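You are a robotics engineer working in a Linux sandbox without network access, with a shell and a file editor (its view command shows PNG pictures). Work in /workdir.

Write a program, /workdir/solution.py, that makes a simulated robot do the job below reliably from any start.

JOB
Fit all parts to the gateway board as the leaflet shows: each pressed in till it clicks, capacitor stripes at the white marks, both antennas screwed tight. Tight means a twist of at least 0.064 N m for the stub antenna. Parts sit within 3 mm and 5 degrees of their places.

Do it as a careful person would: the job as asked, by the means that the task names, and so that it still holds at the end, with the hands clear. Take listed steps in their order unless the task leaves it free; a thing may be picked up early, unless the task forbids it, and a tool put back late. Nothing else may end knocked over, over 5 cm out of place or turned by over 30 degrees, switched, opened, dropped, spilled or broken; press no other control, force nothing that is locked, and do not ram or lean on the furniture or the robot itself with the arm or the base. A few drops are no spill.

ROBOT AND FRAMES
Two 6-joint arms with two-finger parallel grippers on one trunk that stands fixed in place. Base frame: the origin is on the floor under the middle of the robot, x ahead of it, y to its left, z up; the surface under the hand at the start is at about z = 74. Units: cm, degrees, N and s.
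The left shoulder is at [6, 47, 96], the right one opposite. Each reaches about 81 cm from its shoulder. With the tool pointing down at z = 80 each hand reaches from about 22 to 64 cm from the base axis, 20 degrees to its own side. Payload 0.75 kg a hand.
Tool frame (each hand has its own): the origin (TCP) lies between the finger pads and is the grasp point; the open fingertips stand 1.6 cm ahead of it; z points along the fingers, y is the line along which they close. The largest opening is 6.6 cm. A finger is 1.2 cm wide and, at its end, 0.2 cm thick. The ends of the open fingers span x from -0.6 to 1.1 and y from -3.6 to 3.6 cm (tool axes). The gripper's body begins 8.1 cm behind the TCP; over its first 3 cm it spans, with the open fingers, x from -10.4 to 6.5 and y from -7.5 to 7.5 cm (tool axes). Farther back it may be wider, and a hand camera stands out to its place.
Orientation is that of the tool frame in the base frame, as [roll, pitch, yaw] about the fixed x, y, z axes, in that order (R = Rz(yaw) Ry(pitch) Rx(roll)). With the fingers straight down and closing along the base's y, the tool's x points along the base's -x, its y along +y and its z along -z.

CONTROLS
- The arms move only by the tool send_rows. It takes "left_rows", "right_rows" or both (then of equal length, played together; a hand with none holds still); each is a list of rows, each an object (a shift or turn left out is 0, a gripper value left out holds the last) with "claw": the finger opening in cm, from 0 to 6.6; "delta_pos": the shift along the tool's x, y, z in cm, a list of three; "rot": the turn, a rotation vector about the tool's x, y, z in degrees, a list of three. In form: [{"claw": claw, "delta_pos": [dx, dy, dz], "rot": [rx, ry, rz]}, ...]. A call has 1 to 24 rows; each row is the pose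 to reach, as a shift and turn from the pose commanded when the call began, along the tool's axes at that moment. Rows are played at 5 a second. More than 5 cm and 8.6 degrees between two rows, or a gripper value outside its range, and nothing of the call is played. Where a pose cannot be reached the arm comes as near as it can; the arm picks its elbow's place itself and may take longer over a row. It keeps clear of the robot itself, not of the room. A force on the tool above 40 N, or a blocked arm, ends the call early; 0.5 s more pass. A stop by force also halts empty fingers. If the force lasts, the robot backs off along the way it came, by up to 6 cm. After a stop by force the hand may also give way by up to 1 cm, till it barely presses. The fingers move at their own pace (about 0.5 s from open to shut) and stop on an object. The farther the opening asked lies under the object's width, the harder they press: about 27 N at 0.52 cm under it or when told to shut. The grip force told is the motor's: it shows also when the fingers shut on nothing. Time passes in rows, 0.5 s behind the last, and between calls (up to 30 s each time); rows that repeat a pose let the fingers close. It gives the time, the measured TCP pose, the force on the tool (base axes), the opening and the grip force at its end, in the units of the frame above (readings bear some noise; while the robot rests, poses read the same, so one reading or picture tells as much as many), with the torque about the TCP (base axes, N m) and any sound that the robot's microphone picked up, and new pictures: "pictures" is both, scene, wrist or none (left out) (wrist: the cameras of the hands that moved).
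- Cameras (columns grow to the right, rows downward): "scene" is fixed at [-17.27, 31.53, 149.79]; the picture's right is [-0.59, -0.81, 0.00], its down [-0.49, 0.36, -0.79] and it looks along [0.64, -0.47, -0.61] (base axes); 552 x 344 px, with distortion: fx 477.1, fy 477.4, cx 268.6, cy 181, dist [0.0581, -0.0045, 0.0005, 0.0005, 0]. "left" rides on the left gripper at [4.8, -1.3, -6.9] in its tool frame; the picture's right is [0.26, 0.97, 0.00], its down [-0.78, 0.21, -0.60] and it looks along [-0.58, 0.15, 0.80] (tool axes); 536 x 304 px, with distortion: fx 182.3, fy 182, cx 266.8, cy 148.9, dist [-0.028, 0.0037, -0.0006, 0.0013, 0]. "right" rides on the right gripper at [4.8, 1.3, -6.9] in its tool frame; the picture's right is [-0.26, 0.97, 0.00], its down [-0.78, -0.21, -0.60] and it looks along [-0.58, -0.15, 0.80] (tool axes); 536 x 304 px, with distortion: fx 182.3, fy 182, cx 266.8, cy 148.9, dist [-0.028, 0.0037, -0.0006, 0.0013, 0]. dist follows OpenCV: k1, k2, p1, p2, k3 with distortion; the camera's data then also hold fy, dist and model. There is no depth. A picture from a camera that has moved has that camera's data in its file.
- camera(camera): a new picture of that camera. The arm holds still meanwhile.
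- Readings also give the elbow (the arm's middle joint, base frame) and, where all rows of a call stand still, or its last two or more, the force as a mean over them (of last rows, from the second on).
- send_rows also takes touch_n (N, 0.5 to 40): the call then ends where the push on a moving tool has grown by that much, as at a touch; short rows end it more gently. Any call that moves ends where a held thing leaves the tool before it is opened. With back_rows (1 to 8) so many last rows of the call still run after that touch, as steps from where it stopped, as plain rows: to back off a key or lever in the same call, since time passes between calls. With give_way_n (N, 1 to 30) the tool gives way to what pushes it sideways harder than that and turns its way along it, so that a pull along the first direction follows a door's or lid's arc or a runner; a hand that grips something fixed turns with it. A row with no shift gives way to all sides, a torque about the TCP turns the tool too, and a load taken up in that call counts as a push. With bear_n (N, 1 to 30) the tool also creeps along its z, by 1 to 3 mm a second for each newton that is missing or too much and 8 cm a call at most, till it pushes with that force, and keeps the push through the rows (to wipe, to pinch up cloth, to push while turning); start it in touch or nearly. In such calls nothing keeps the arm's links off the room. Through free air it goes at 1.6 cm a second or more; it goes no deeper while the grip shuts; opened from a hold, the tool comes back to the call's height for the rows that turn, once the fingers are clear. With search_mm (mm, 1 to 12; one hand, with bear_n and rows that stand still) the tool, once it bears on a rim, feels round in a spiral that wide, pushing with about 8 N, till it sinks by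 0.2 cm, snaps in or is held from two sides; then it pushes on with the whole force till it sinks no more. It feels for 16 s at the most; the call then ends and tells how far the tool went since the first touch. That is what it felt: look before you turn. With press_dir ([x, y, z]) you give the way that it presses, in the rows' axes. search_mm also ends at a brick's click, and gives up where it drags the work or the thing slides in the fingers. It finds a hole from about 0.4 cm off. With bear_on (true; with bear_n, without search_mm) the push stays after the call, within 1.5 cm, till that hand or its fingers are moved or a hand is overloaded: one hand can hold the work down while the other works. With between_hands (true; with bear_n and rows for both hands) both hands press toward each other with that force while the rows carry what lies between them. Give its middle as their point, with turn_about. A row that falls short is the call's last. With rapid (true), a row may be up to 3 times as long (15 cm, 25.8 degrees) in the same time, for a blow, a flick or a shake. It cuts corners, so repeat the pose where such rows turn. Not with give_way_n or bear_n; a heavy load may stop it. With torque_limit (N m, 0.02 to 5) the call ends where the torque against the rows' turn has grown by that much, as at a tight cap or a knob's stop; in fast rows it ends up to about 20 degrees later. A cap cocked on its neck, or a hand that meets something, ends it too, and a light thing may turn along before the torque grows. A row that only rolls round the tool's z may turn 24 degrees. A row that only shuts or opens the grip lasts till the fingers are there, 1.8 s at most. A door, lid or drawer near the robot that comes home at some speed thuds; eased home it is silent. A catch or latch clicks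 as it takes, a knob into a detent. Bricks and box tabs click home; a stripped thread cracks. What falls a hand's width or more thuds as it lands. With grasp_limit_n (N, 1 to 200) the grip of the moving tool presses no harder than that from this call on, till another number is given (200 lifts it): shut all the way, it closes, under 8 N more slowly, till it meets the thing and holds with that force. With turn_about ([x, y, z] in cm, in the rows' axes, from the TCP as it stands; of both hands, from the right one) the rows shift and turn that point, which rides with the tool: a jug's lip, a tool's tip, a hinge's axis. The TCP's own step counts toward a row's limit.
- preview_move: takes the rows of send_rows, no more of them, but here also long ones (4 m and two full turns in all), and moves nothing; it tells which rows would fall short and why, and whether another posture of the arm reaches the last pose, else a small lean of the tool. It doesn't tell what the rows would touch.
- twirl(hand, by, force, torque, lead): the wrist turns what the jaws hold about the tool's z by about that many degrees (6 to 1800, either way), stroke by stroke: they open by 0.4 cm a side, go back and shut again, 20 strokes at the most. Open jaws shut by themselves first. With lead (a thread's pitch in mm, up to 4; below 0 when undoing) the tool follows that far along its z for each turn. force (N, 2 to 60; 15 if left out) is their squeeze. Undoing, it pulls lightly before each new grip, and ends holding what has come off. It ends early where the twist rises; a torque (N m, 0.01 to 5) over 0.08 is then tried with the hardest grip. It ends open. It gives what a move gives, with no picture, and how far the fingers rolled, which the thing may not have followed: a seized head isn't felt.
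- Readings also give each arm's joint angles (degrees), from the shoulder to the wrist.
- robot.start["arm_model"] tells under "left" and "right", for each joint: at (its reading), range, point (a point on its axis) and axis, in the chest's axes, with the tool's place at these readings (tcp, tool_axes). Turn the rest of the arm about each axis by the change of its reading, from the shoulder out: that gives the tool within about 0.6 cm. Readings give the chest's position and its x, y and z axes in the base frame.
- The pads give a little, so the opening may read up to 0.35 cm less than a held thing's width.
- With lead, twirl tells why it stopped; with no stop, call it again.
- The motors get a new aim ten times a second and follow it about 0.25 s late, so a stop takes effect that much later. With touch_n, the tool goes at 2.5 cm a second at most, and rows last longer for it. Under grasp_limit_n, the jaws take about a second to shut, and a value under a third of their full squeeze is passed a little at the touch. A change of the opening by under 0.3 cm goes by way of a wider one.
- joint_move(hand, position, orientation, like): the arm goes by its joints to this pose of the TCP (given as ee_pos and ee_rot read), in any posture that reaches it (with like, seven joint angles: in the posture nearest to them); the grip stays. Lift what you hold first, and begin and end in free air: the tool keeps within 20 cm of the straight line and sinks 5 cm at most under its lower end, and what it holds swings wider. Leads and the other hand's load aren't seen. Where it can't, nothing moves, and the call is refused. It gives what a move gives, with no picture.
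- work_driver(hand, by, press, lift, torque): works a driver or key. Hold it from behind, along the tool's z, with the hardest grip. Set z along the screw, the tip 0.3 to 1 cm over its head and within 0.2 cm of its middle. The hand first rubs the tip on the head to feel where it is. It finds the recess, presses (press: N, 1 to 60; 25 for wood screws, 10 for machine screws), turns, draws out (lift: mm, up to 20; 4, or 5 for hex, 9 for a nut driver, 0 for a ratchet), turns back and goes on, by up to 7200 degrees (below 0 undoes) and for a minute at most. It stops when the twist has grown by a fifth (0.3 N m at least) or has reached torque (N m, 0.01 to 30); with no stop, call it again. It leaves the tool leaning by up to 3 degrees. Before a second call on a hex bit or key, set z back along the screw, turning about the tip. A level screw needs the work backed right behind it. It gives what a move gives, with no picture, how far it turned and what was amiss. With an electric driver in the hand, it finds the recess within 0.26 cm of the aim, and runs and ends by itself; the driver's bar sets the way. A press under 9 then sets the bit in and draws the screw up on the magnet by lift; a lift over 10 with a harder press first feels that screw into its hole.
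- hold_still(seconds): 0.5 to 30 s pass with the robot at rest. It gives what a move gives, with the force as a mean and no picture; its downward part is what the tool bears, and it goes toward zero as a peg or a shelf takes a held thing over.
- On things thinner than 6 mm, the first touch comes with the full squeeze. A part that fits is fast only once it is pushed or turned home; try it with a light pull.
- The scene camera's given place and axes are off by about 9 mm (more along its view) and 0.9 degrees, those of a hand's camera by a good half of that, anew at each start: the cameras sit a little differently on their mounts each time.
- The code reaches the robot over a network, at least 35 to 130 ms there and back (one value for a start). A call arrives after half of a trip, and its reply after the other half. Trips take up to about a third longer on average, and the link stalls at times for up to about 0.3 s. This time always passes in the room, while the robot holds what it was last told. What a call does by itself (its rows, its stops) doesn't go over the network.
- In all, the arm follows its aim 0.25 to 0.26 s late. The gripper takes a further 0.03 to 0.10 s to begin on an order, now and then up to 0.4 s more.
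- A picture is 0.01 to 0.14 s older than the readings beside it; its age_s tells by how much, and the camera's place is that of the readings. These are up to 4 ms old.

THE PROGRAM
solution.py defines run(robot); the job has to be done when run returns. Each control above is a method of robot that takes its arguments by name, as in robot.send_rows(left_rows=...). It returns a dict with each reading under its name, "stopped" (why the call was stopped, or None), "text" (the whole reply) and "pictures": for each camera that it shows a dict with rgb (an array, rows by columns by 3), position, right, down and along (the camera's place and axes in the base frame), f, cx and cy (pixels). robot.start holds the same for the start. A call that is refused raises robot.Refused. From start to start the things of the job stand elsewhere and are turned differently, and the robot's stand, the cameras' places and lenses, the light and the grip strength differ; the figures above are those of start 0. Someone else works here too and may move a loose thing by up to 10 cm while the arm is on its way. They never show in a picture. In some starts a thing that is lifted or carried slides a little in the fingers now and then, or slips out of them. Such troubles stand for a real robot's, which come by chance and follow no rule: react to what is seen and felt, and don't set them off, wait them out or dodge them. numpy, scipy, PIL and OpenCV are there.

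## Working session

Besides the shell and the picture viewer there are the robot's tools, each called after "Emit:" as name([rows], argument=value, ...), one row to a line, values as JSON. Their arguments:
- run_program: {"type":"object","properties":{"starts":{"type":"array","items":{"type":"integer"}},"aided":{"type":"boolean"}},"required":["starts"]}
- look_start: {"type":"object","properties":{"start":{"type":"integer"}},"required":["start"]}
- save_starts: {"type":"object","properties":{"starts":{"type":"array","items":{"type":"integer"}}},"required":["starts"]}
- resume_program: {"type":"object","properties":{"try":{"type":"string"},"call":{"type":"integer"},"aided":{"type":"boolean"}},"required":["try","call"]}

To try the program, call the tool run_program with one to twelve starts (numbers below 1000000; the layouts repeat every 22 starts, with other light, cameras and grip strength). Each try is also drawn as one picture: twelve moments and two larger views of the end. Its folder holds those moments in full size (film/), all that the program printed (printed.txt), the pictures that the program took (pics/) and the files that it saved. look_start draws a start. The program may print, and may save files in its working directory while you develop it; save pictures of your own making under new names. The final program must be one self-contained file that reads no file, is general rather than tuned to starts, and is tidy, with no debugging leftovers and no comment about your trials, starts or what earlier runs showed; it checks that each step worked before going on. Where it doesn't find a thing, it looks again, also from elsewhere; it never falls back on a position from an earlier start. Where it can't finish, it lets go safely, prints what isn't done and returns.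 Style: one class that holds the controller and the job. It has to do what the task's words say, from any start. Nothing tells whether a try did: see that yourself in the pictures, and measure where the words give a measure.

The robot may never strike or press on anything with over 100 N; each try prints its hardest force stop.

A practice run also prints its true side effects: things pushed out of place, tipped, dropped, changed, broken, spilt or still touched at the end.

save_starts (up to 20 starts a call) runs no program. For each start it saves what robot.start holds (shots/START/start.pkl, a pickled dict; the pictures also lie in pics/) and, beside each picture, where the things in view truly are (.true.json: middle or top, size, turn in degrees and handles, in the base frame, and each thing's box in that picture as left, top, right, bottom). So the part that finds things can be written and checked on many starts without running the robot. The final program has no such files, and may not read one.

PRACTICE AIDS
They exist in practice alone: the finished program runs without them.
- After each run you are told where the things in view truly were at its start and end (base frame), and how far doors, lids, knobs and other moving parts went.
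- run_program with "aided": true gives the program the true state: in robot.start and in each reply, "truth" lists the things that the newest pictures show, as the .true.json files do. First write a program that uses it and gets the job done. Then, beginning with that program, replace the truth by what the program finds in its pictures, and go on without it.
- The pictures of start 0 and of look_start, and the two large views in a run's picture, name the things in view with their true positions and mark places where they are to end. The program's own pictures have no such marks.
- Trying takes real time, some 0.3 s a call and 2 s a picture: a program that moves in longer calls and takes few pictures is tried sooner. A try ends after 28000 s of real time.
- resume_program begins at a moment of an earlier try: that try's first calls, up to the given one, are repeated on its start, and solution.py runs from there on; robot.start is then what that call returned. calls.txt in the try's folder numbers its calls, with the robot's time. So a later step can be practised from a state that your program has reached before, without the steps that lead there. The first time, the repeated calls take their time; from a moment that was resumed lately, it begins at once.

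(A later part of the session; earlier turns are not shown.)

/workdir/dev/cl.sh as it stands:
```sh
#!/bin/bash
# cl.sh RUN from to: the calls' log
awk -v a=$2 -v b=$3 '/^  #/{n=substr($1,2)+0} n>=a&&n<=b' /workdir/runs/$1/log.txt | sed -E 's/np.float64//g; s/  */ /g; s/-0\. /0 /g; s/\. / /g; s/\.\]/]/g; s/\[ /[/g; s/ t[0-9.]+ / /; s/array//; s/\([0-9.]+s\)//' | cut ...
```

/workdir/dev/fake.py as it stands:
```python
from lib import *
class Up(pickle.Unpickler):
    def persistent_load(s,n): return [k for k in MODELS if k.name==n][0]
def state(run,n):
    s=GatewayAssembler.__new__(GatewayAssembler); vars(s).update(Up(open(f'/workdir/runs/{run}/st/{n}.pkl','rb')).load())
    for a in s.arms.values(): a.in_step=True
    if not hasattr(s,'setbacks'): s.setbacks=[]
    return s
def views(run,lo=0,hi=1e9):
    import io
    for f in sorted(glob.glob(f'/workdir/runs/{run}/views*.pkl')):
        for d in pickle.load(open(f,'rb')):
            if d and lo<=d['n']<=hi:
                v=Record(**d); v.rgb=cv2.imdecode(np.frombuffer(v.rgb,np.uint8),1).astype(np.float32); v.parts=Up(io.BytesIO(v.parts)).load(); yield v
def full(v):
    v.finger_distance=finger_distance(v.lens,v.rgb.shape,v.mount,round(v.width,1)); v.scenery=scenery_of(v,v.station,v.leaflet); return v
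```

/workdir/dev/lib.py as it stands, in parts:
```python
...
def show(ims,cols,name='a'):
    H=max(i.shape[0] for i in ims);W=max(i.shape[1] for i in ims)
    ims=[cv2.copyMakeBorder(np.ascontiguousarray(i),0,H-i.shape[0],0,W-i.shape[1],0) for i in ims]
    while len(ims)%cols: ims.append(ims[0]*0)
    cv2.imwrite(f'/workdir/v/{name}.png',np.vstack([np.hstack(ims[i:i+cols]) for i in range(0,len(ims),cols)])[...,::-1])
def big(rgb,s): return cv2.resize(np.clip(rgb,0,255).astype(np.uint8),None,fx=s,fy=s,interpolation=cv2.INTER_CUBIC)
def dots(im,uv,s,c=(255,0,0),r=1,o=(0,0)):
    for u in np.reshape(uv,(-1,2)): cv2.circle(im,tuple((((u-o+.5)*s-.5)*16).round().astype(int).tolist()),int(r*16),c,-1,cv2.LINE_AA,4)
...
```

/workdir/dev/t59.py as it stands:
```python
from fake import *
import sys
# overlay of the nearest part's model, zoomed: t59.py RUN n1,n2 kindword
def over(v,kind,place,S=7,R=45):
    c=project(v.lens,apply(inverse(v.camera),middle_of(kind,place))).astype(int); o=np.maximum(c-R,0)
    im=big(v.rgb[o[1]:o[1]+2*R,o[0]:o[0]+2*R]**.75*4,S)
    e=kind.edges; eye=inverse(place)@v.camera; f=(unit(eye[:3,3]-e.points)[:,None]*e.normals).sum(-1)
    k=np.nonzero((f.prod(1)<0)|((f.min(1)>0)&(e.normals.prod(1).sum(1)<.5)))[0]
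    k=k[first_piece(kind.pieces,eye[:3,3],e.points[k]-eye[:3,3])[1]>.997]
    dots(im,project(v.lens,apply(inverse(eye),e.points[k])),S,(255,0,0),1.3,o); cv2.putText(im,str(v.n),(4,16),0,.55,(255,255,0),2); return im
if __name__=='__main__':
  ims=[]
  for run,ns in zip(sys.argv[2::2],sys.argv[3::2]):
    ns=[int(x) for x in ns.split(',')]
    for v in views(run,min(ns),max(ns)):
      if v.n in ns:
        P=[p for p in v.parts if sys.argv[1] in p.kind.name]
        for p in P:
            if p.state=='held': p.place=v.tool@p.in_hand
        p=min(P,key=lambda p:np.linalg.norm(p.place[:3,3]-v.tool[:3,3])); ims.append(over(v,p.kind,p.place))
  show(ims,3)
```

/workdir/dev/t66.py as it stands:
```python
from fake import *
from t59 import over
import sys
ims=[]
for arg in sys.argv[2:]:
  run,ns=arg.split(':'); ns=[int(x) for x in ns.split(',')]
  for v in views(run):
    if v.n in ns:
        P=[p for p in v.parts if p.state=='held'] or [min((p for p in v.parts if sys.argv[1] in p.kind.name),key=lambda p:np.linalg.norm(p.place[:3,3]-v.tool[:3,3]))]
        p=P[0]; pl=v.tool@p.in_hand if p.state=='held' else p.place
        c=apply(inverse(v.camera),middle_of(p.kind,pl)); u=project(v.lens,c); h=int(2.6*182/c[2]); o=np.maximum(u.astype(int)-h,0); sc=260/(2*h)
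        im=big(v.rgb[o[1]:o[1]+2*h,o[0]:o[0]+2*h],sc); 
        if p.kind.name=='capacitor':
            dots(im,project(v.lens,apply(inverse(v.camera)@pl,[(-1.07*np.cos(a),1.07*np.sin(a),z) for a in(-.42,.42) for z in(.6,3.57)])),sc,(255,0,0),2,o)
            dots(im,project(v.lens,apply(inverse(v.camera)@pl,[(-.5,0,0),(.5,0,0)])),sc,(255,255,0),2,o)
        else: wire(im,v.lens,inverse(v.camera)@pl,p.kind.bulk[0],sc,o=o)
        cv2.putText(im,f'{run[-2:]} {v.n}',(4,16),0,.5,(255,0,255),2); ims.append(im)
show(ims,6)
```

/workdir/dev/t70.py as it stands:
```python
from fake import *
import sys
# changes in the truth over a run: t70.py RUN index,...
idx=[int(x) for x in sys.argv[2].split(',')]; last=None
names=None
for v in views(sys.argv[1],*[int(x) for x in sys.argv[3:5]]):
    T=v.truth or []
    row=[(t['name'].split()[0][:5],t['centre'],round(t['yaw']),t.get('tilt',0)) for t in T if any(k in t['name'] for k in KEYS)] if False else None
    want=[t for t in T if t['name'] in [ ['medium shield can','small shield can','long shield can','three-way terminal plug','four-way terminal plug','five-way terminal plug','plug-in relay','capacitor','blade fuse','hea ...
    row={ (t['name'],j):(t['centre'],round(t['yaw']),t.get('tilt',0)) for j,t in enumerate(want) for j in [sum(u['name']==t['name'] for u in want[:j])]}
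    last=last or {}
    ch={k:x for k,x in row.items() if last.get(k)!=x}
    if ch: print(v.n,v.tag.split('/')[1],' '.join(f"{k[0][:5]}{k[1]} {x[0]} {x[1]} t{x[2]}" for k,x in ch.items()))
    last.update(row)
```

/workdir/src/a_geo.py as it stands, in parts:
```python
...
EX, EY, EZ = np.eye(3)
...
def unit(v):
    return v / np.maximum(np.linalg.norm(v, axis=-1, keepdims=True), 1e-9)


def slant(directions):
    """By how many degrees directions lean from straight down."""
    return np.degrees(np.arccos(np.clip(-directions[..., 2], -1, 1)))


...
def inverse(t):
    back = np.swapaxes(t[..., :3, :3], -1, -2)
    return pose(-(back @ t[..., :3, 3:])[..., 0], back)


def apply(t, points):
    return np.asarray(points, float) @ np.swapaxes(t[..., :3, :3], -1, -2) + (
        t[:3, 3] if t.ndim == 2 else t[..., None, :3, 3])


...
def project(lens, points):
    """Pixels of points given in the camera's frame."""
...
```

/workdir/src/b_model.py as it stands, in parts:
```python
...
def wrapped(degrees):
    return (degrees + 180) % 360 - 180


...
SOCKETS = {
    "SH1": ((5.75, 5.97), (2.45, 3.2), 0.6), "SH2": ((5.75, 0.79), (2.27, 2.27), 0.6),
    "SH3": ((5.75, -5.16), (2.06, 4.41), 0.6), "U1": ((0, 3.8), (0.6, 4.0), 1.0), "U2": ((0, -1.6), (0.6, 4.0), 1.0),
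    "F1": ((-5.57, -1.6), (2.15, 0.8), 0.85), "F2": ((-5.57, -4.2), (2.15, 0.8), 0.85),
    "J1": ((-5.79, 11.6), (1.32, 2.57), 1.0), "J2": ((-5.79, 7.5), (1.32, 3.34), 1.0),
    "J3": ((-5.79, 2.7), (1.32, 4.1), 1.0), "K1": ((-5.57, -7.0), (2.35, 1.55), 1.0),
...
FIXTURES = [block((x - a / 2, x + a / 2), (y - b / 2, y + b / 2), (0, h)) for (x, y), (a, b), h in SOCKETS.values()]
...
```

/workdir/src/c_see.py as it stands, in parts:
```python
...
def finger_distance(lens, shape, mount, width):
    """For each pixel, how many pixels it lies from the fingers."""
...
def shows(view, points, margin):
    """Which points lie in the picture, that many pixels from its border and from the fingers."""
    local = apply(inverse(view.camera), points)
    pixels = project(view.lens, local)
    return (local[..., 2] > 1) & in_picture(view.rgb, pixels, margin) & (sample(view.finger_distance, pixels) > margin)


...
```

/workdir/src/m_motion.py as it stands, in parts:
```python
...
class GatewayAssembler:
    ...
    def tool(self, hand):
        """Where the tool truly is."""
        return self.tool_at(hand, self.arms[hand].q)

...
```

View /workdir/v/a.png

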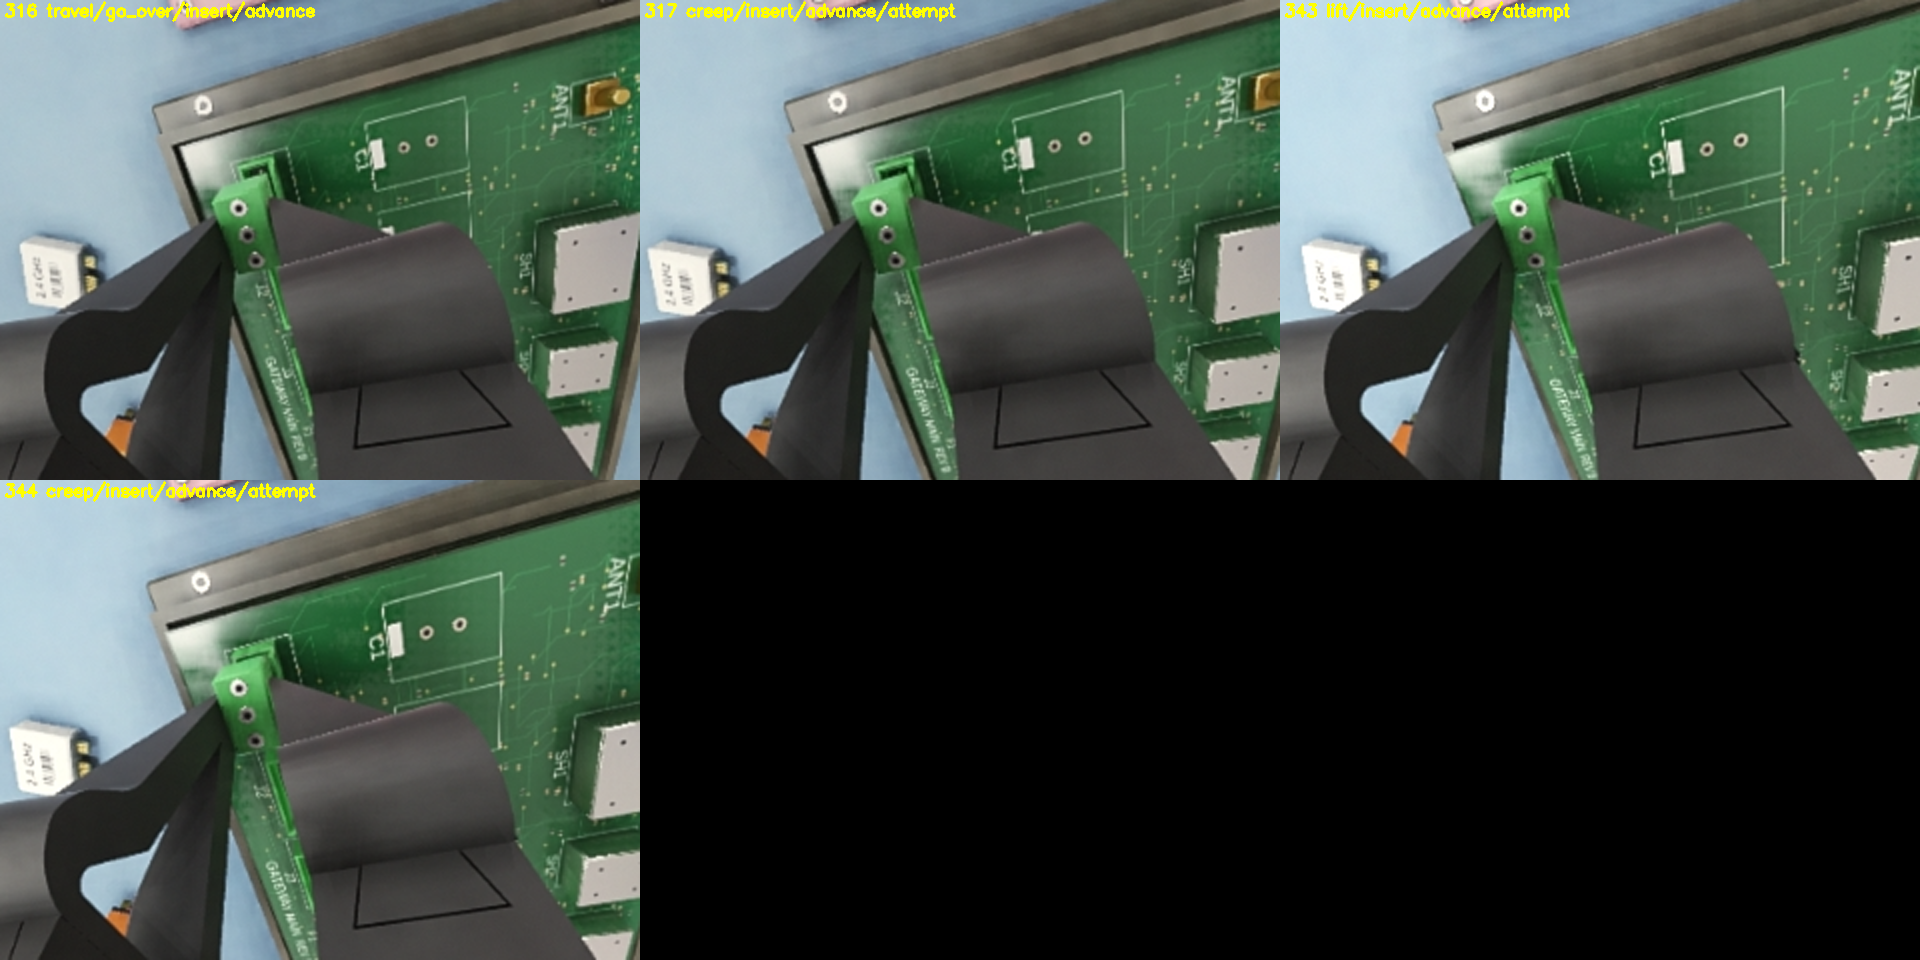

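```bash
cd /workdir/dev; cat > t71.py <<'E'
from fake import *
import sys
# zoom on a socket: t71.py SOCKET RUN:ns
ims=[]; name=sys.argv[1]; body=FIXTURES[list(SOCKETS).index(name)]
for arg in sys.argv[2:]:
  run,ns=arg.split(':'); ns=[int(x) for x in ns.split(',')]
  for v in views(run,min(ns),max(ns)):
    if v.n in ns:
        T=inverse(v.camera)@v.station; c=apply(T,body.vertices.mean(0)+0.7*EZ); u=project(v.lens,c); h=int(3.0*182/c[2]); o=np.maximum(u.astype(int)-h,0); sc=480/(2*h)
        im=big(v.rgb[o[1]:o[1]+2*h,o[0]:o[0]+2*h]**.75*4,sc)
        dots(im,project(v.lens,apply(T,body.vertices)),sc,(255,0,0),2,o)
        for p in v.parts:
            if p.state=='held':
                for b in p.kind.bulk: dots(im,project(v.lens,apply(inverse(v.camera)@v.tool@p.in_hand,b.vertices)),sc,(0,0,255),2,o)
        cv2.putText(im,f'{run[-2:]} {v.n}',(4,16),0,.5,(255,0,255),2); ims.append(im)
show(ims,4)
E
python t71.py J1 021_start12:316,317,343,344,357,358 021_start0:339,340
```

```text
(no output)
```

View /workdir/v/a.png

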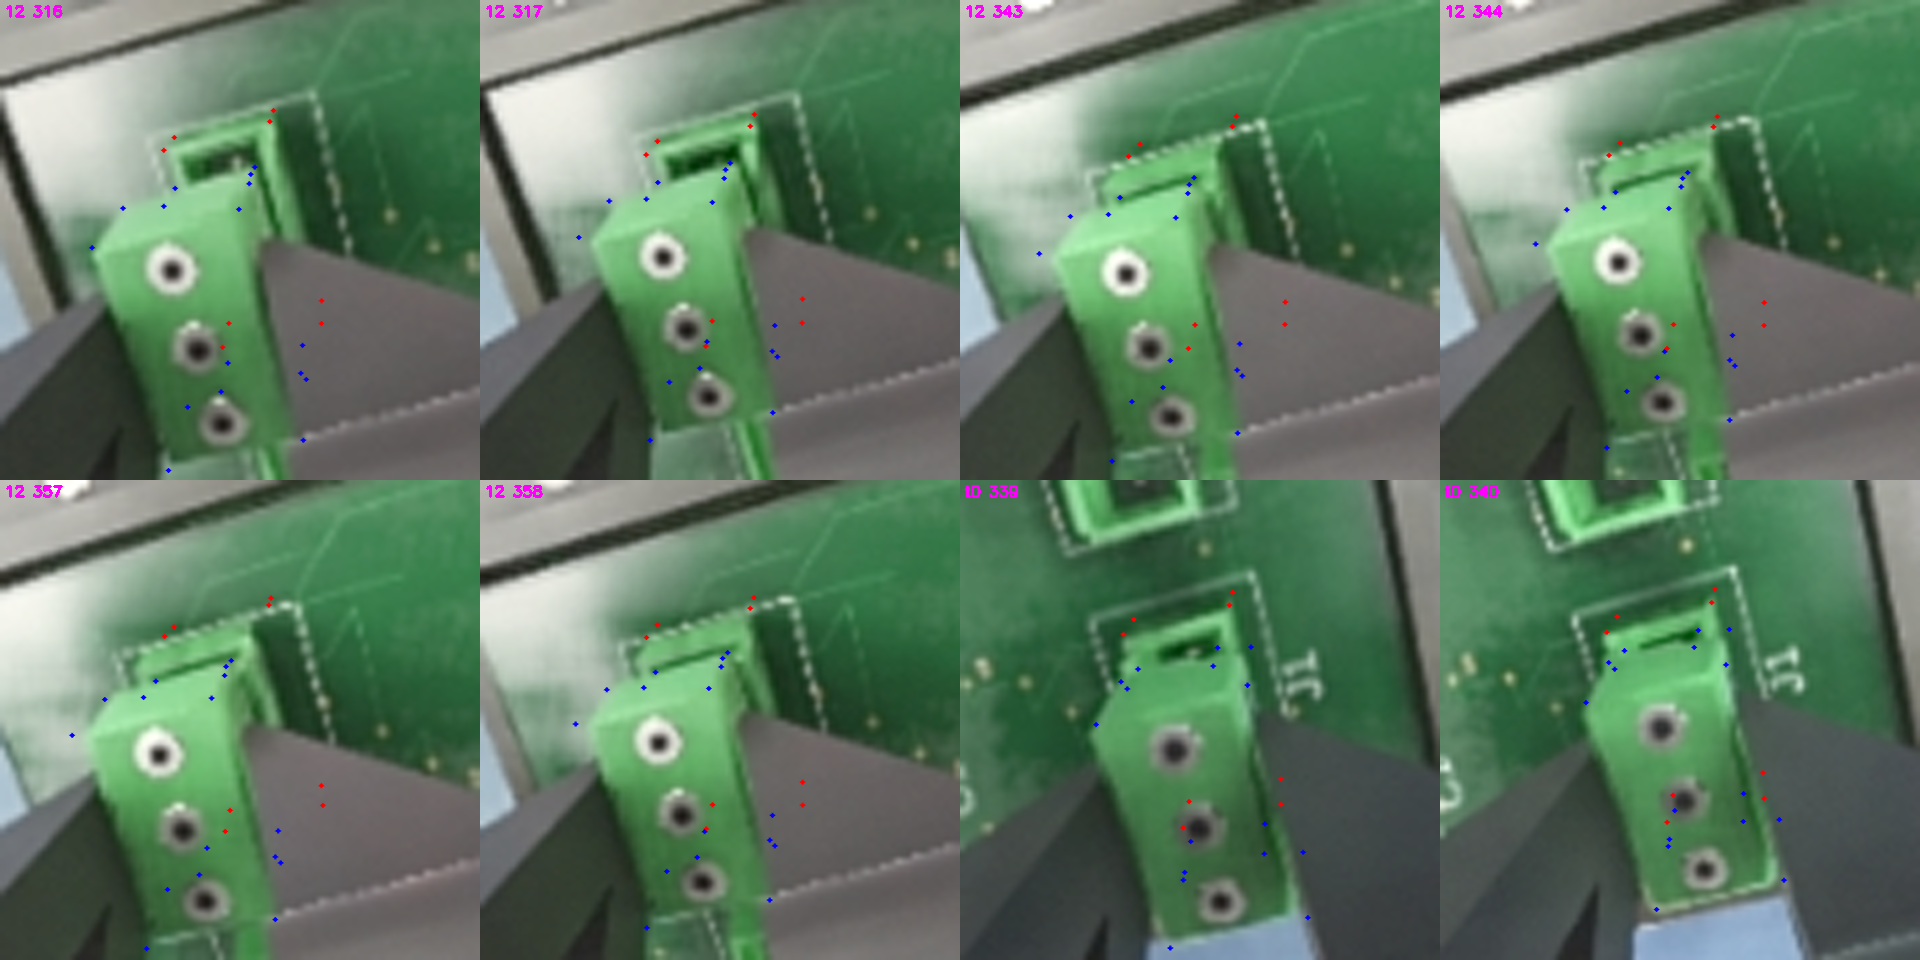

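```bash
cd /workdir/dev; cat > t72.py <<'E'
from fake import *
import sys
# best oblique views on a socket
name=sys.argv[1]; body=FIXTURES[list(SOCKETS).index(name)]; C=[]
for run,hi in [(a.split(':')[0],int(a.split(':')[1])) for a in sys.argv[2:]]:
  for v in views(run,30,hi):
    if v.station is None: continue
    T=inverse(v.camera)@v.station; c=apply(T,body.vertices.mean(0))
    if np.linalg.norm(c)>17: continue
    v.finger_distance=finger_distance(v.lens,v.rgb.shape,v.mount,round(v.width,1))
    if not shows(v,apply(v.station,body.vertices),4).all(): continue
    d=inverse(T)[:3,3]-body.vertices.mean(0); C.append((np.degrees(np.arctan2(d[1],d[0])),slant(-unit(d)),np.linalg.norm(d),run,v,T,c))
ims=[]
for az in range(-180,180,30):
    K=[x for x in C if az<=x[0]<az+30]
    if not K: continue
    a,sl,d,run,v,T,c=max(K,key=lambda x:x[1]-4*x[2])
    u=project(v.lens,c); h=int(2.6*182/c[2]); o=np.maximum(u.astype(int)-h,0); sc=400/(2*h)
    im=big(v.rgb[o[1]:o[1]+2*h,o[0]:o[0]+2*h]**.75*4,sc); dots(im,project(v.lens,apply(T,body.vertices)),sc,(255,0,0),1.5,o)
    cv2.putText(im,f'{run[-2:]} {v.n} az{a:.0f} s{sl:.0f} d{d:.0f}',(4,16),0,.5,(255,0,255),2); ims.append(im)
show(ims,4)
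E
python t72.py J2 021_start0:440 021_start5:750 021_start2:420 021_start12:340
```

```text
(no output)
```

View /workdir/v/a.png

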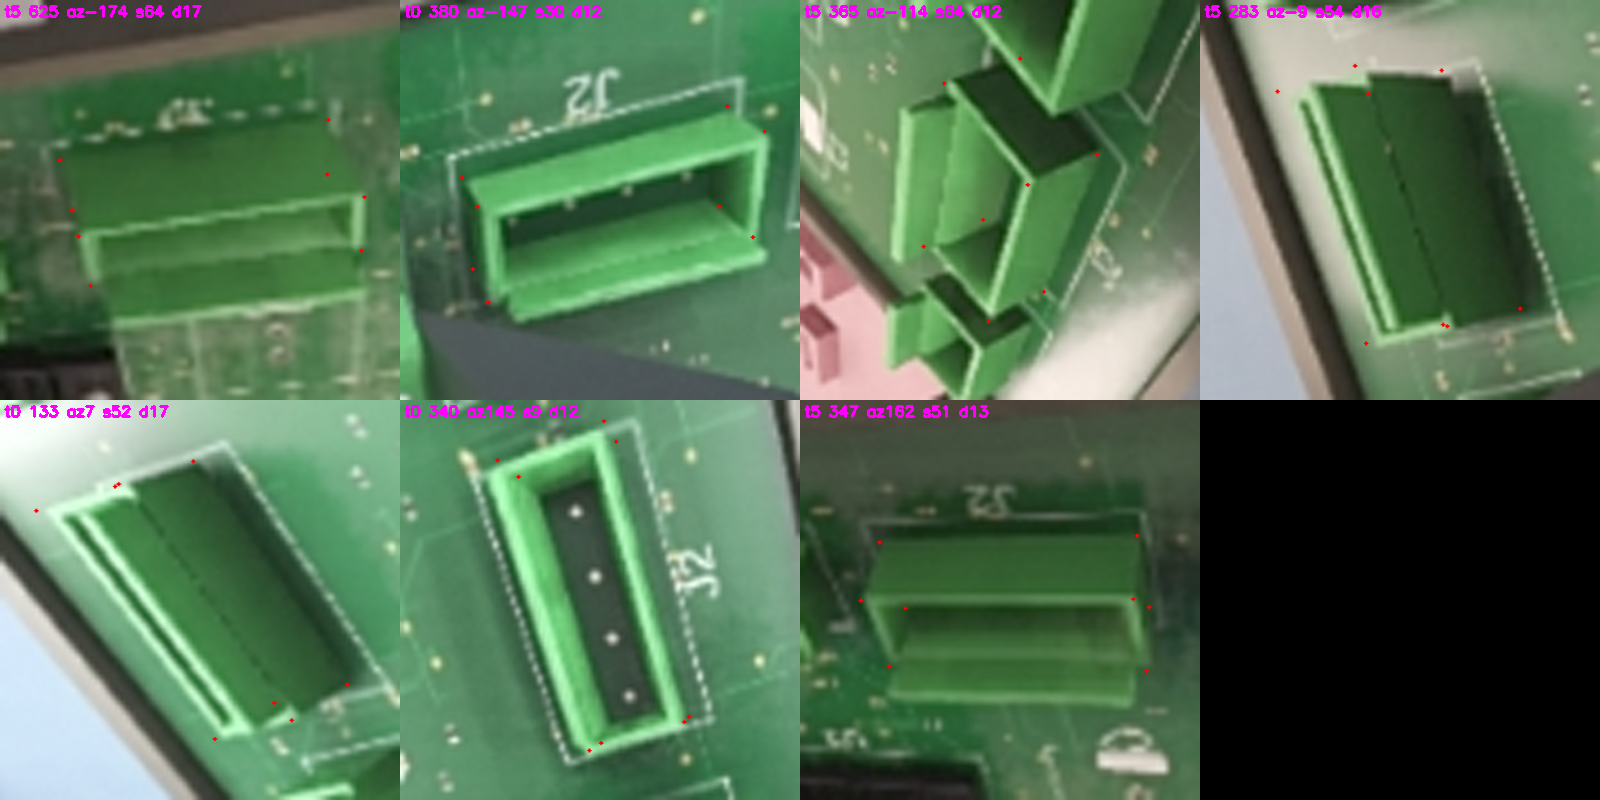

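```bash
cd /workdir/dev; cat > t72.py <<'E'
from fake import *
import sys
# best oblique views on sockets
V=[v for run,hi in [('021_start0',350),('021_start5',750),('021_start2',300),('021_start12',320)] for v in views(run,30,hi) if v.station is not None and not setattr(v,'run',run)]
ims=[]
for name in sys.argv[1:]:
  body=FIXTURES[list(SOCKETS).index(name)]; C=[]
  for v in V:
    if any(p.state=='seated' and p.socket==name for p in v.parts): continue
    T=inverse(v.camera)@v.station; c=apply(T,body.vertices.mean(0))
    if np.linalg.norm(c)>17: continue
    if not hasattr(v,'finger_distance'): v.finger_distance=finger_distance(v.lens,v.rgb.shape,v.mount,round(v.width,1))
    if not shows(v,apply(v.station,body.vertices),4).all() or any(p.state=='held' for p in v.parts) and np.linalg.norm(v.tool[:3,3]-apply(v.station,body.vertices.mean(0)))<6: continue
    d=inverse(T)[:3,3]-body.vertices.mean(0); C.append((np.degrees(np.arctan2(d[1],d[0])),slant(-unit(d)),np.linalg.norm(d),v.run,v,T,c))
  for k in range(5):
    if not C: ims.append(np.zeros((360,360,3),np.uint8)); continue
    a,sl,d,run,v,T,c=max(C,key=lambda x:min(x[1],60)-5*x[2]); C=[x for x in C if abs(wrapped(x[0]-a))>35 or abs(x[1]-sl)>25]
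    u=project(v.lens,c); h=int(2.4*182/c[2]); o=np.maximum(u.astype(int)-h,0); sc=360/(2*h)
    im=big(v.rgb[o[1]:o[1]+2*h,o[0]:o[0]+2*h]**.7*5.2,sc); dots(im,project(v.lens,apply(T,body.vertices)),sc,(255,0,0),1.5,o)
    cv2.putText(im,f'{name} {run[-2:]} {v.n} az{a:.0f} s{sl:.0f} d{d:.0f}',(4,16),0,.5,(255,0,255),2); ims.append(im)
show(ims,5)
E
python t72.py K1 M1 C2 F1
```

```text
(no output)
```

View /workdir/v/a.png

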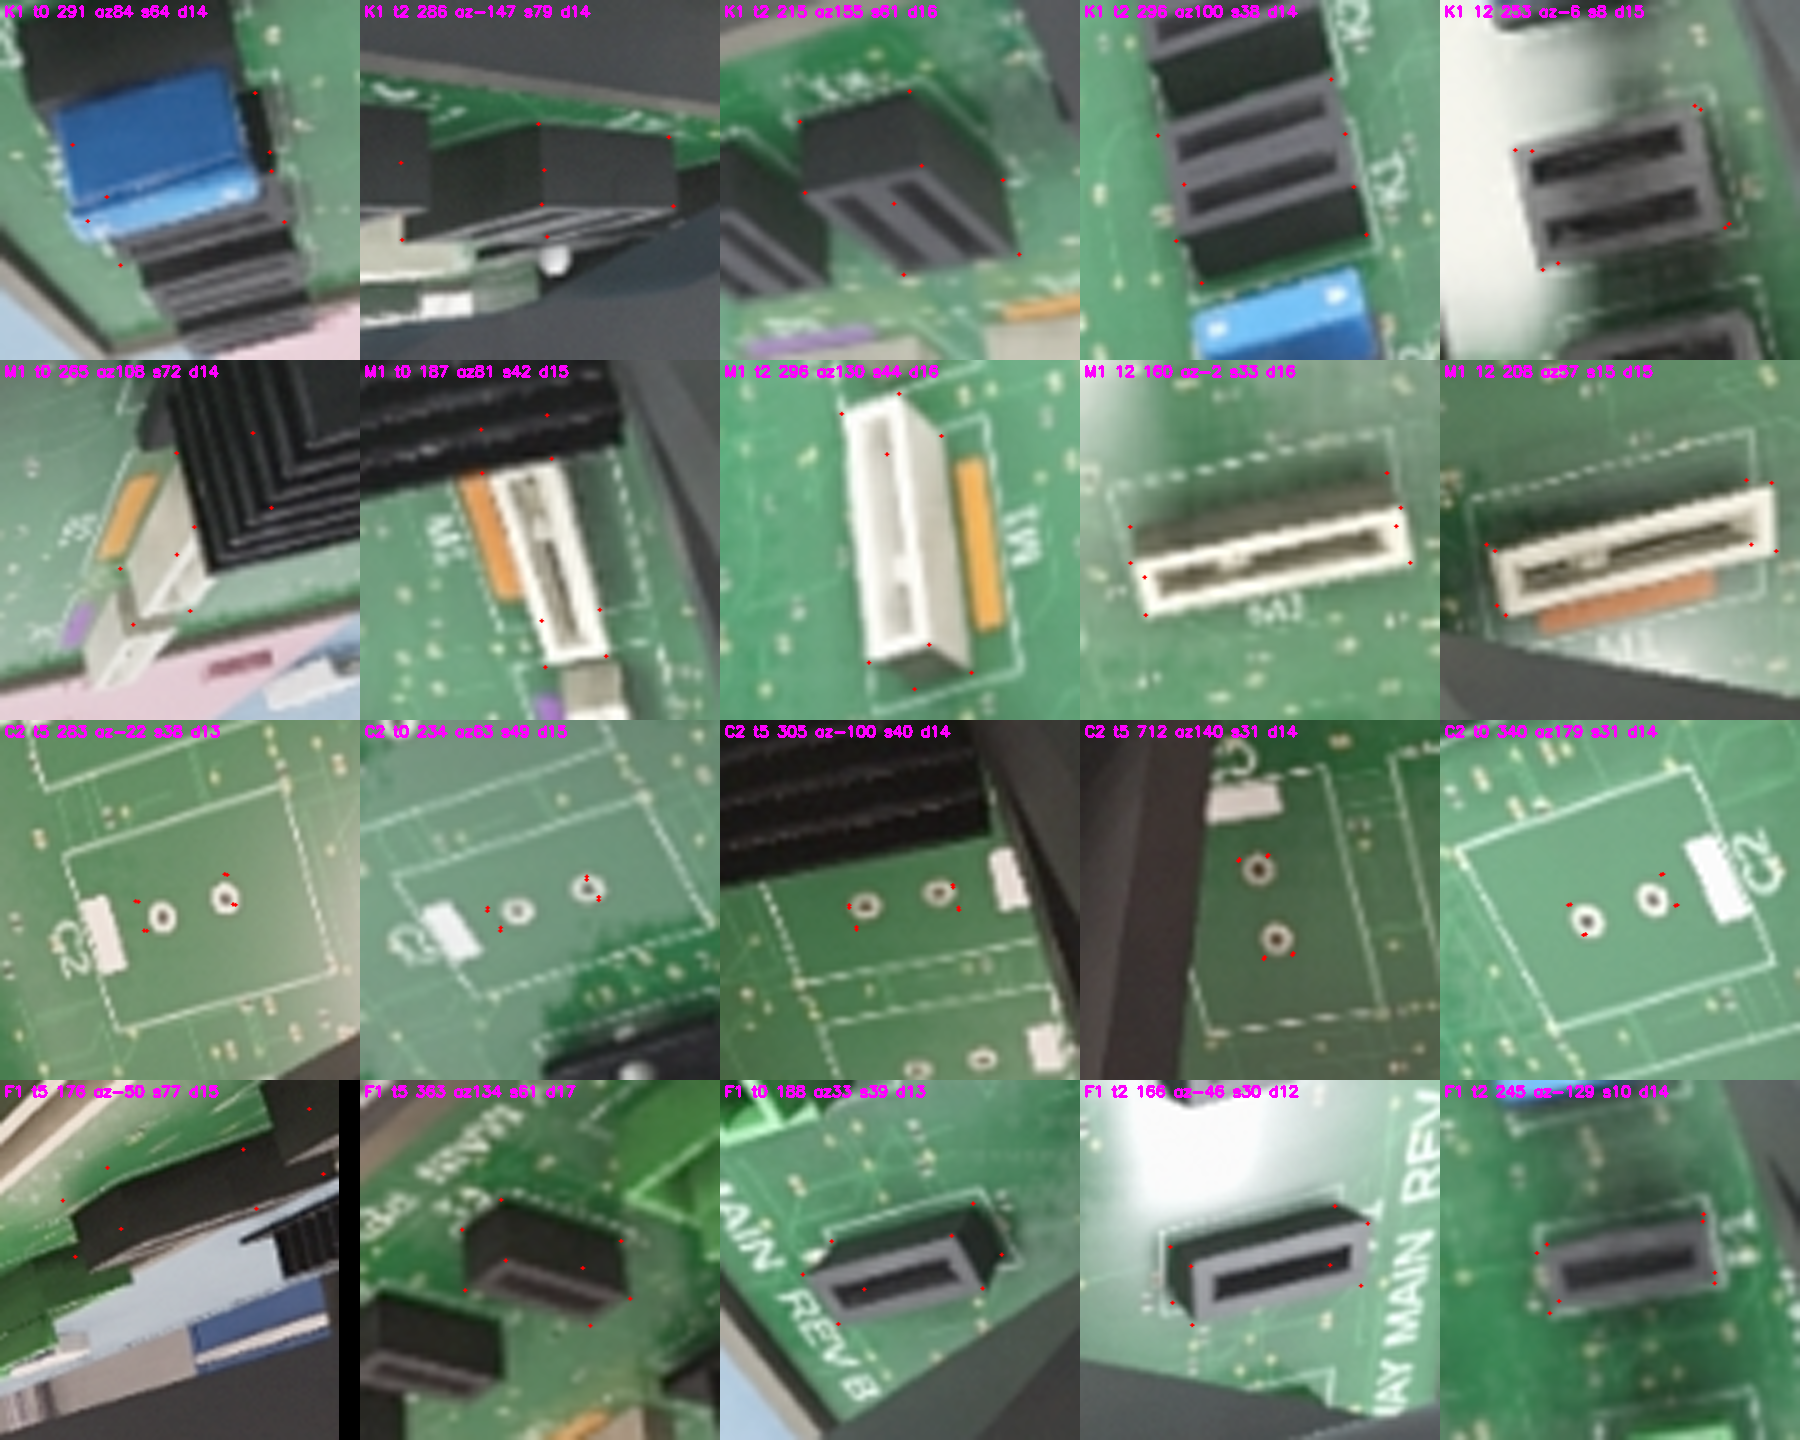

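```bash
cd /workdir/dev; python t70.py 021_start2 1,7 1176 1420; cd ..; dev/cl.sh 021_start2 1213 1250 135; cd dev; python t66.py capac 021_start2:1214,1221,1222,1223,1224,1273,1274,1410,1416,1417,1418,1419,1420,1421 021_start5:893,894,899,900,901,902,903,904,1044,1045,1046,1047,1048,1049,1050
```

```text
1176 let_go capac0 [57.2, -61.6, 75.6] -26 t90 capac1 [51.4, -53.3, 75.6] -14 t90
1178 look_from small0 [53.8, -29.2, 77.2] 0 t0
1187 pick capac0 [56.7, -61.1, 78.5] -27 t90
1188 go_over capac0 [32.7, -30.5, 76.3] -10 t90
1191 let_go capac0 [33.1, -30.6, 75.1] -11 t90
1202 pick capac1 [52.2, -53.4, 78.3] -14 t90
1206 go_over capac1 [32.6, -22.1, 76.4] -180 t88
1209 let_go capac1 [32.9, -22.0, 75.1] 180 t90
1221 pick capac1 [33.6, -21.8, 78.0] 179 t90
1222 go_over capac1 [47.9, -18.0, 79.6] -88 t1
1223 insert capac1 [48.0, -18.1, 78.8] -86 t1
1272 insert capac1 [47.7, -18.2, 79.3] -94 t2
1273 insert capac1 [48.0, -17.9, 79.0] -87 t1
1318 insert capac1 [48.0, -18.3, 79.4] -100 t5
1319 insert capac1 [48.0, -18.1, 78.9] -90 t1
1368 insert capac1 [48.0, -18.1, 79.5] -93 t2
1371 go_over capac1 [32.6, -22.0, 76.4] -170 t90
1374 let_go capac1 [32.6, -21.9, 75.1] -170 t90
1386 pick capac0 [33.1, -30.6, 78.1] -11 t90
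1388 go_over capac0 [32.5, -31.1, 76.3] 159 t90
1391 let_go capac0 [31.2, -30.7, 75.1] 159 t90
1401 pick capac1 [32.7, -21.8, 78.2] -170 t90
1402 go_over capac1 [32.2, -22.0, 76.5] -148 t89
1405 let_go capac1 [32.3, -22.1, 75.1] -151 t90
1416 pick capac1 [33.6, -21.4, 78.0] -150 t90
1417 go_over capac1 [48.0, -18.1, 79.8] -91 t1
1418 insert capac1 [47.9, -18.1, 78.9] -86 t0
 #1213 travel/go_over r [-14.16 9.52 7.92] z [-0.08 -0.5 -0.86] F [-6 -9 1] w 6.55 0.0 stops so far: 3, the hardest at 44 N
 #1214 travel/go_over r [-14.18 8.82 1.97] z [-0.14 -0.71 -0.69] F [-1 -1 4] w 6.55 0.0 stops so far: 3, the hardest at 44 N
 #1215 rest/pick r [-14.18 8.82 1.87] z [-0.13 -0.71 -0.69] F [-4 -4 1] w 3.56 0.1 stops so far: 3, the hardest at 44 N
 #1216 creep/pick r [-14.5 8.84 0.59] z [-0.14 -0.7 -0.7 ] F [-1 0 3] w 3.56 0.1 stops so far: 3, the hardest at 44 N
 #1217 creep/line_up r [-14.52 8.83 0.56] z [-0.15 -0.7 -0.7 ] F [4 4 -3] w 3.56 0.1 stops so far: 3, the hardest at 44 N
 #1218 creep/pick r [-14.67 8.72 -0.34] z [-0.14 -0.7 -0.7 ] F [2 0 3] w 3.56 0.0 stops so far: 3, the hardest at 44 N
 #1219 creep/line_up r [-14.76 8.78 -0.4 ] z [-0.14 -0.7 -0.7 ] F [0 0 -1] w 3.56 0.1 stops so far: 3, the hardest at 44 N
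 #1220 rest/pick r [-14.75 8.81 -0.41] z [-0.14 -0.7 -0.7 ] F [2 2 -0] w 2.01 28.9 stops so far: 3, the hardest at 44 N
 #1221 lift/pick r* [-14.34 6.4 1.23] rv [-86.5 -26 -26.1] F [-1 1 -5] w 2.01 29.0 stops so far: 3, the hardest at 44 N
REFIT 0.69 [-0.01 0.02 -0.05 4.52 -0.24 -4.46] 0.8345984357520493
 #1222 travel/go_over r* [-0.02 12.01 1.11] rv [-0.2 0.1 0.1] F [-11 -4 3] w 2.01 28.6 stops so far: 3, the hardest at 44 N
REFIT -0.08 [-0.01 0 -0.02 -1.75 -0.87 1.8 ] 0.6921832522058042
SIGHT_SOCKET seat [0 11.92 -0.6 ] fix [0 0.02 -0.05 0.01 -0.18 0 ] part-seat [0 0.04 1.72 -0.9 -0.27 -2.39] 
 #1223 creep/insert r* [0.1 11.9 0.4] rv [-0.4 -0.3 -0.2] F [-13 -5 4] w 2.01 29.2 stops so far: 3, the hardest at 44 N
REFIT -0.16 [0 0 0 6.49 -0.23 -6.2 ] 0.6583212810361367
SIGHT_SOCKET seat [0.01 11.9 -0.58] fix [0.01 0 -0.03 -0.01 -0.02 0.08] part-seat [0.1 0 0.98 -0.58 -0.41 8.69] 
 #1224 creep/line_up r* [0.11 11.91 0.17] rv [-2.7 -0.8 1.4] F [15 5 -6] w 2.01 28.9 stops so far: 3, the hardest at 44 N
 #1225 touch_down/feel_in r* [0.21 11.91 0.09] rv [-2.7 -0.8 1.1] F [-9 -4 7] w 2.01 28.6 stops so far: 3, the hardest at 44 N
 #1226 bear/feel_in r* [0.2 11.91 0.07] rv [-2.6 -0.7 1.1] F [-1 -1 8] w 2.01 28.6 stops so far: 3, the hardest at 44 N
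 #1227 bear/feel_in r* [0.15 11.92 -0.06] rv [-2.6 -0.6 1.1] F [-1 -1 11] w 2.01 28.8 stops so far: 3, the hardest at 44 N
 #1228 creep/feel_in r* [0.02 11.93 0.22] rv [-0.2 -0.1 -0.1] F [14 5 -6] w 2.01 28.1 stops so far: 3, the hardest at 44 N
 #1229 creep/line_up r* [-0.01 11.8 0.18] rv [-0.4 -0.1 0.3] F [-5 -2 0] w 2.01 28.2 stops so far: 3, the hardest at 44 N
 #1230 creep/line_up r* [0.04 11.88 0.46] rv [-0.1 0 0.4] F [-9 -3 1] w 2.01 28.4 stops so far: 3, the hardest at 44 N
 #1231 touch_down/feel_in r* [-0.16 11.87 -0.05] rv [-0.2 0.7 0.5] F [-11 -4 6] w 2.01 28.9 stops so far: 3, the hardest at 44 N
 #1232 bear/feel_in r* [-0.16 11.87 -0.05] rv [-0.1 0.7 0.3] F [-3 -1 8] w 2.01 28.5 stops so far: 3, the hardest at 44 N
 #1233 bear/feel_in r* [-0.17 11.89 -0.05] rv [0 0.9 0.2] F [2 -1 10] w 2.01 29.1 stops so far: 3, the hardest at 44 N
 #1234 creep/feel_in r* [-0.08 11.85 0.02] rv [-0.5 0.2 0.2] F [16 5 -8] w 2.01 28.0 stops so far: 3, the hardest at 44 N
 #1235 creep/line_up r* [-0.06 11.86 0.06] rv [-0.4 -0.1 0.2] F [0 0 1] w 2.01 28.7 stops so far: 3, the hardest at 44 N
 #1236 creep/line_up r* [-0.06 11.86 0.06] rv [-0.4 -0.1 0.3] F [-8 -2 1] w 2.01 28.9 stops so far: 3, the hardest at 44 N
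 #1237 creep/line_up r* [-0.05 11.87 0.06] rv [-0.4 -0.1 0.2] F [2 0 -1] w 2.01 28.5 stops so far: 3, the hardest at 44 N
 #1238 creep/line_up r* [-0.04 11.87 0.06] rv [-0.5 -0.1 0.2] F [0 1 -0] w 2.01 28.9 stops so far: 3, the hardest at 44 N
 #1239 touch_down/feel_in r* [-0.04 11.87 0.06] rv [-0.4 0.1 0.4] F [-11 -3 8] w 2.01 28.5 stops so far: 3, the hardest at 44 N
 #1240 bear/feel_in r* [-0.05 11.87 0.07] rv [-0.3 0.2 0.3] F [-8 -2 8] w 2.01 28.6 stops so far: 3, the hardest at 44 N
 #1241 bear/feel_in r* [-0.08 11.84 -0.08] rv [-0.3 0.3 0.3] F [1 -2 10] w 2.01 27.8 stops so far: 3, the hardest at 44 N
 #1242 creep/feel_in r* [-0.07 11.88 0.01] rv [-0.6 0.4 0.3] F [7 3 -8] w 2.01 29.1 stops so far: 3, the hardest at 44 N
 #1243 creep/line_up r* [-0.02 11.91 0.01] rv [-0.5 0 0.6] F [1 0 2] w 2.01 28.3 stops so far: 3, the hardest at 44 N
 #1244 creep/line_up r* [-0.03 11.9 0.01] rv [-0.5 0.1 0.5] F [-2 -1 1] w 2.01 29.1 stops so far: 3, the hardest at 44 N
 #1245 creep/line_up r* [-0.02 11.9 0.02] rv [-0.6 0.1 0.4] F [-9 -3 2] w 2.01 28.9 stops so far: 3, the hardest at 44 N
 #1246 creep/line_up r* [-0.02 11.9 0.02] rv [-0.7 0.1 0.5] F [-8 -2 1] w 2.01 28.1 stops so far: 3, the hardest at 44 N
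 #1247 touch_down/feel_in r* [-0.03 11.9 0.02] rv [-0.7 0.1 0.5] F [-9 -4 7] w 2.01 28.8 stops so far: 3, the hardest at 44 N
 #1248 bear/feel_in r* [-0.02 11.91 0.02] rv [-0.5 0.2 0.4] F [-1 -1 7] w 2.01 28.8 stops so far: 3, the hardest at 44 N
 #1249 bear/feel_in r* [-0.01 11.89 -0.06] rv [-0.5 0.3 0.2] F [2 0 11] w 2.01 28.8 stops so far: 3, the hardest at 44 N
 #1250 creep/feel_in r* [-0.02 11.89 -0.05] rv [-0.8 0.4 0.4] F [4 1 -6] w 2.01 28.5 stops so far: 3, the hardest at 44 N
```

View /workdir/v/a.png

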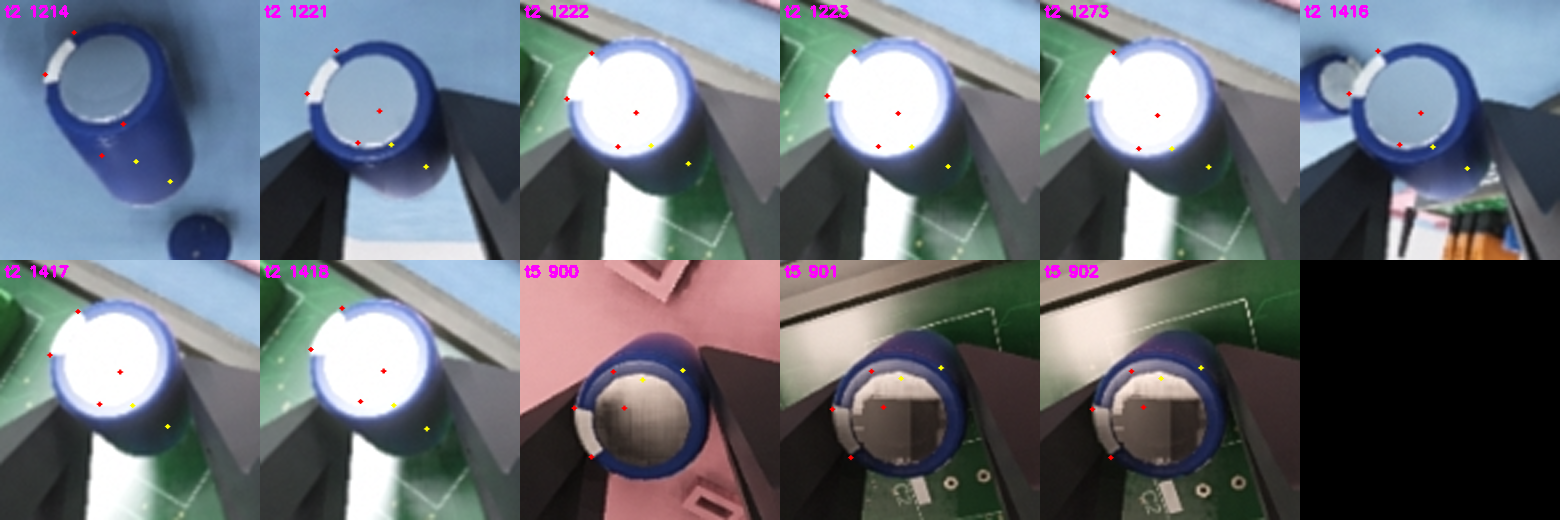

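```bash
cd /workdir; grep -H "capacitor True\|capacitor False" runs/0[0-2]*/log.txt | grep -v "^runs/021" | cut -c1-150 | head -40
```

```text
runs/018_start2/log.txt:FEEL_IN capacitor False off [ 0.15  0.16  0.41  0.12  1.68 -1.94] depth 0.55 (0.1s)
runs/018_start2/log.txt:FEEL_IN capacitor False off [ 0.17  0.09  0.4   0.1   2.54 -2.23] depth 0.55 (0.1s)
runs/018_start2/log.txt:FEEL_IN capacitor False off [ 0.14  0.11  0.42  0.7   2.46 -1.79] depth 0.55 (0.1s)
runs/018_start3/log.txt:FEEL_IN capacitor True off [ 0.18 -0.04  0.14  0.44  0.26  0.  ] depth 0.55 (0.0s)
runs/018_start3/log.txt:PRESS_HOME capacitor False off [ 0.52  0.09  0.08 -2.82 -2.33  2.79] (0.1s)
runs/018_start3/log.txt:FEEL_IN capacitor True off [ 0.01  0.01  0.17 -0.13 -0.19 -0.15] depth 0.55 (0.0s)
runs/018_start3/log.txt:PRESS_HOME capacitor True off [ 0.1   0.02 -0.44 -0.35 -0.43  0.26] (0.0s)
runs/018_start4/log.txt:FEEL_IN capacitor True off [-0.   -0.09  0.21 -0.38 -0.07  0.05] depth 0.55 (0.0s)
runs/018_start4/log.txt:PRESS_HOME capacitor False off [-0.07 -0.08 -0.54 -0.05 -0.49  0.09] (0.1s)
runs/018_start4/log.txt:FEEL_IN capacitor True off [ 0.1  -0.01  0.16  0.27 -0.11  0.03] depth 0.55 (0.0s)
runs/018_start4/log.txt:PRESS_HOME capacitor False off [-0.05 -0.08 -0.76  0.21  0.02 -0.02] (0.1s)
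runs/018_start4/log.txt:FEEL_IN capacitor True off [ 0.04  0.05  0.1   0.34  0.15 -0.05] depth 0.55 (0.0s)
runs/018_start4/log.txt:PRESS_HOME capacitor False off [-0.27 -0.11 -0.76  0.02  0.64 -0.09] (0.1s)
runs/018_start4/log.txt:FEEL_IN capacitor True off [-0.04 -0.03  0.09  0.01 -0.1   0.06] depth 0.55 (0.0s)
runs/018_start4/log.txt:PRESS_HOME capacitor False off [-0.07 -0.07 -0.16  1.26  0.   -1.38] (0.1s)
runs/018_start4/log.txt:FEEL_IN capacitor True off [ 0.1   0.01  0.2   0.51 -0.38 -0.08] depth 0.55 (0.0s)
runs/018_start4/log.txt:PRESS_HOME capacitor False off [ 0.04 -0.05 -0.18  1.66  0.18 -1.77] (0.1s)
runs/018_start4/log.txt:FEEL_IN capacitor True off [ 0.11 -0.04  0.24  0.12 -0.36 -0.17] depth 0.55 (0.0s)
runs/018_start4/log.txt:PRESS_HOME capacitor False off [-0.09 -0.1  -0.22  0.9   0.84 -2.1 ] (0.1s)
runs/018_start4/log.txt:FEEL_IN capacitor True off [ 0.01  0.04  0.25 -0.78 -0.54  0.4 ] depth 0.55 (0.1s)
runs/018_start4/log.txt:PRESS_HOME capacitor True off [ 0.05 -0.16 -0.58 -2.83 -1.67  1.94] (0.1s)
```

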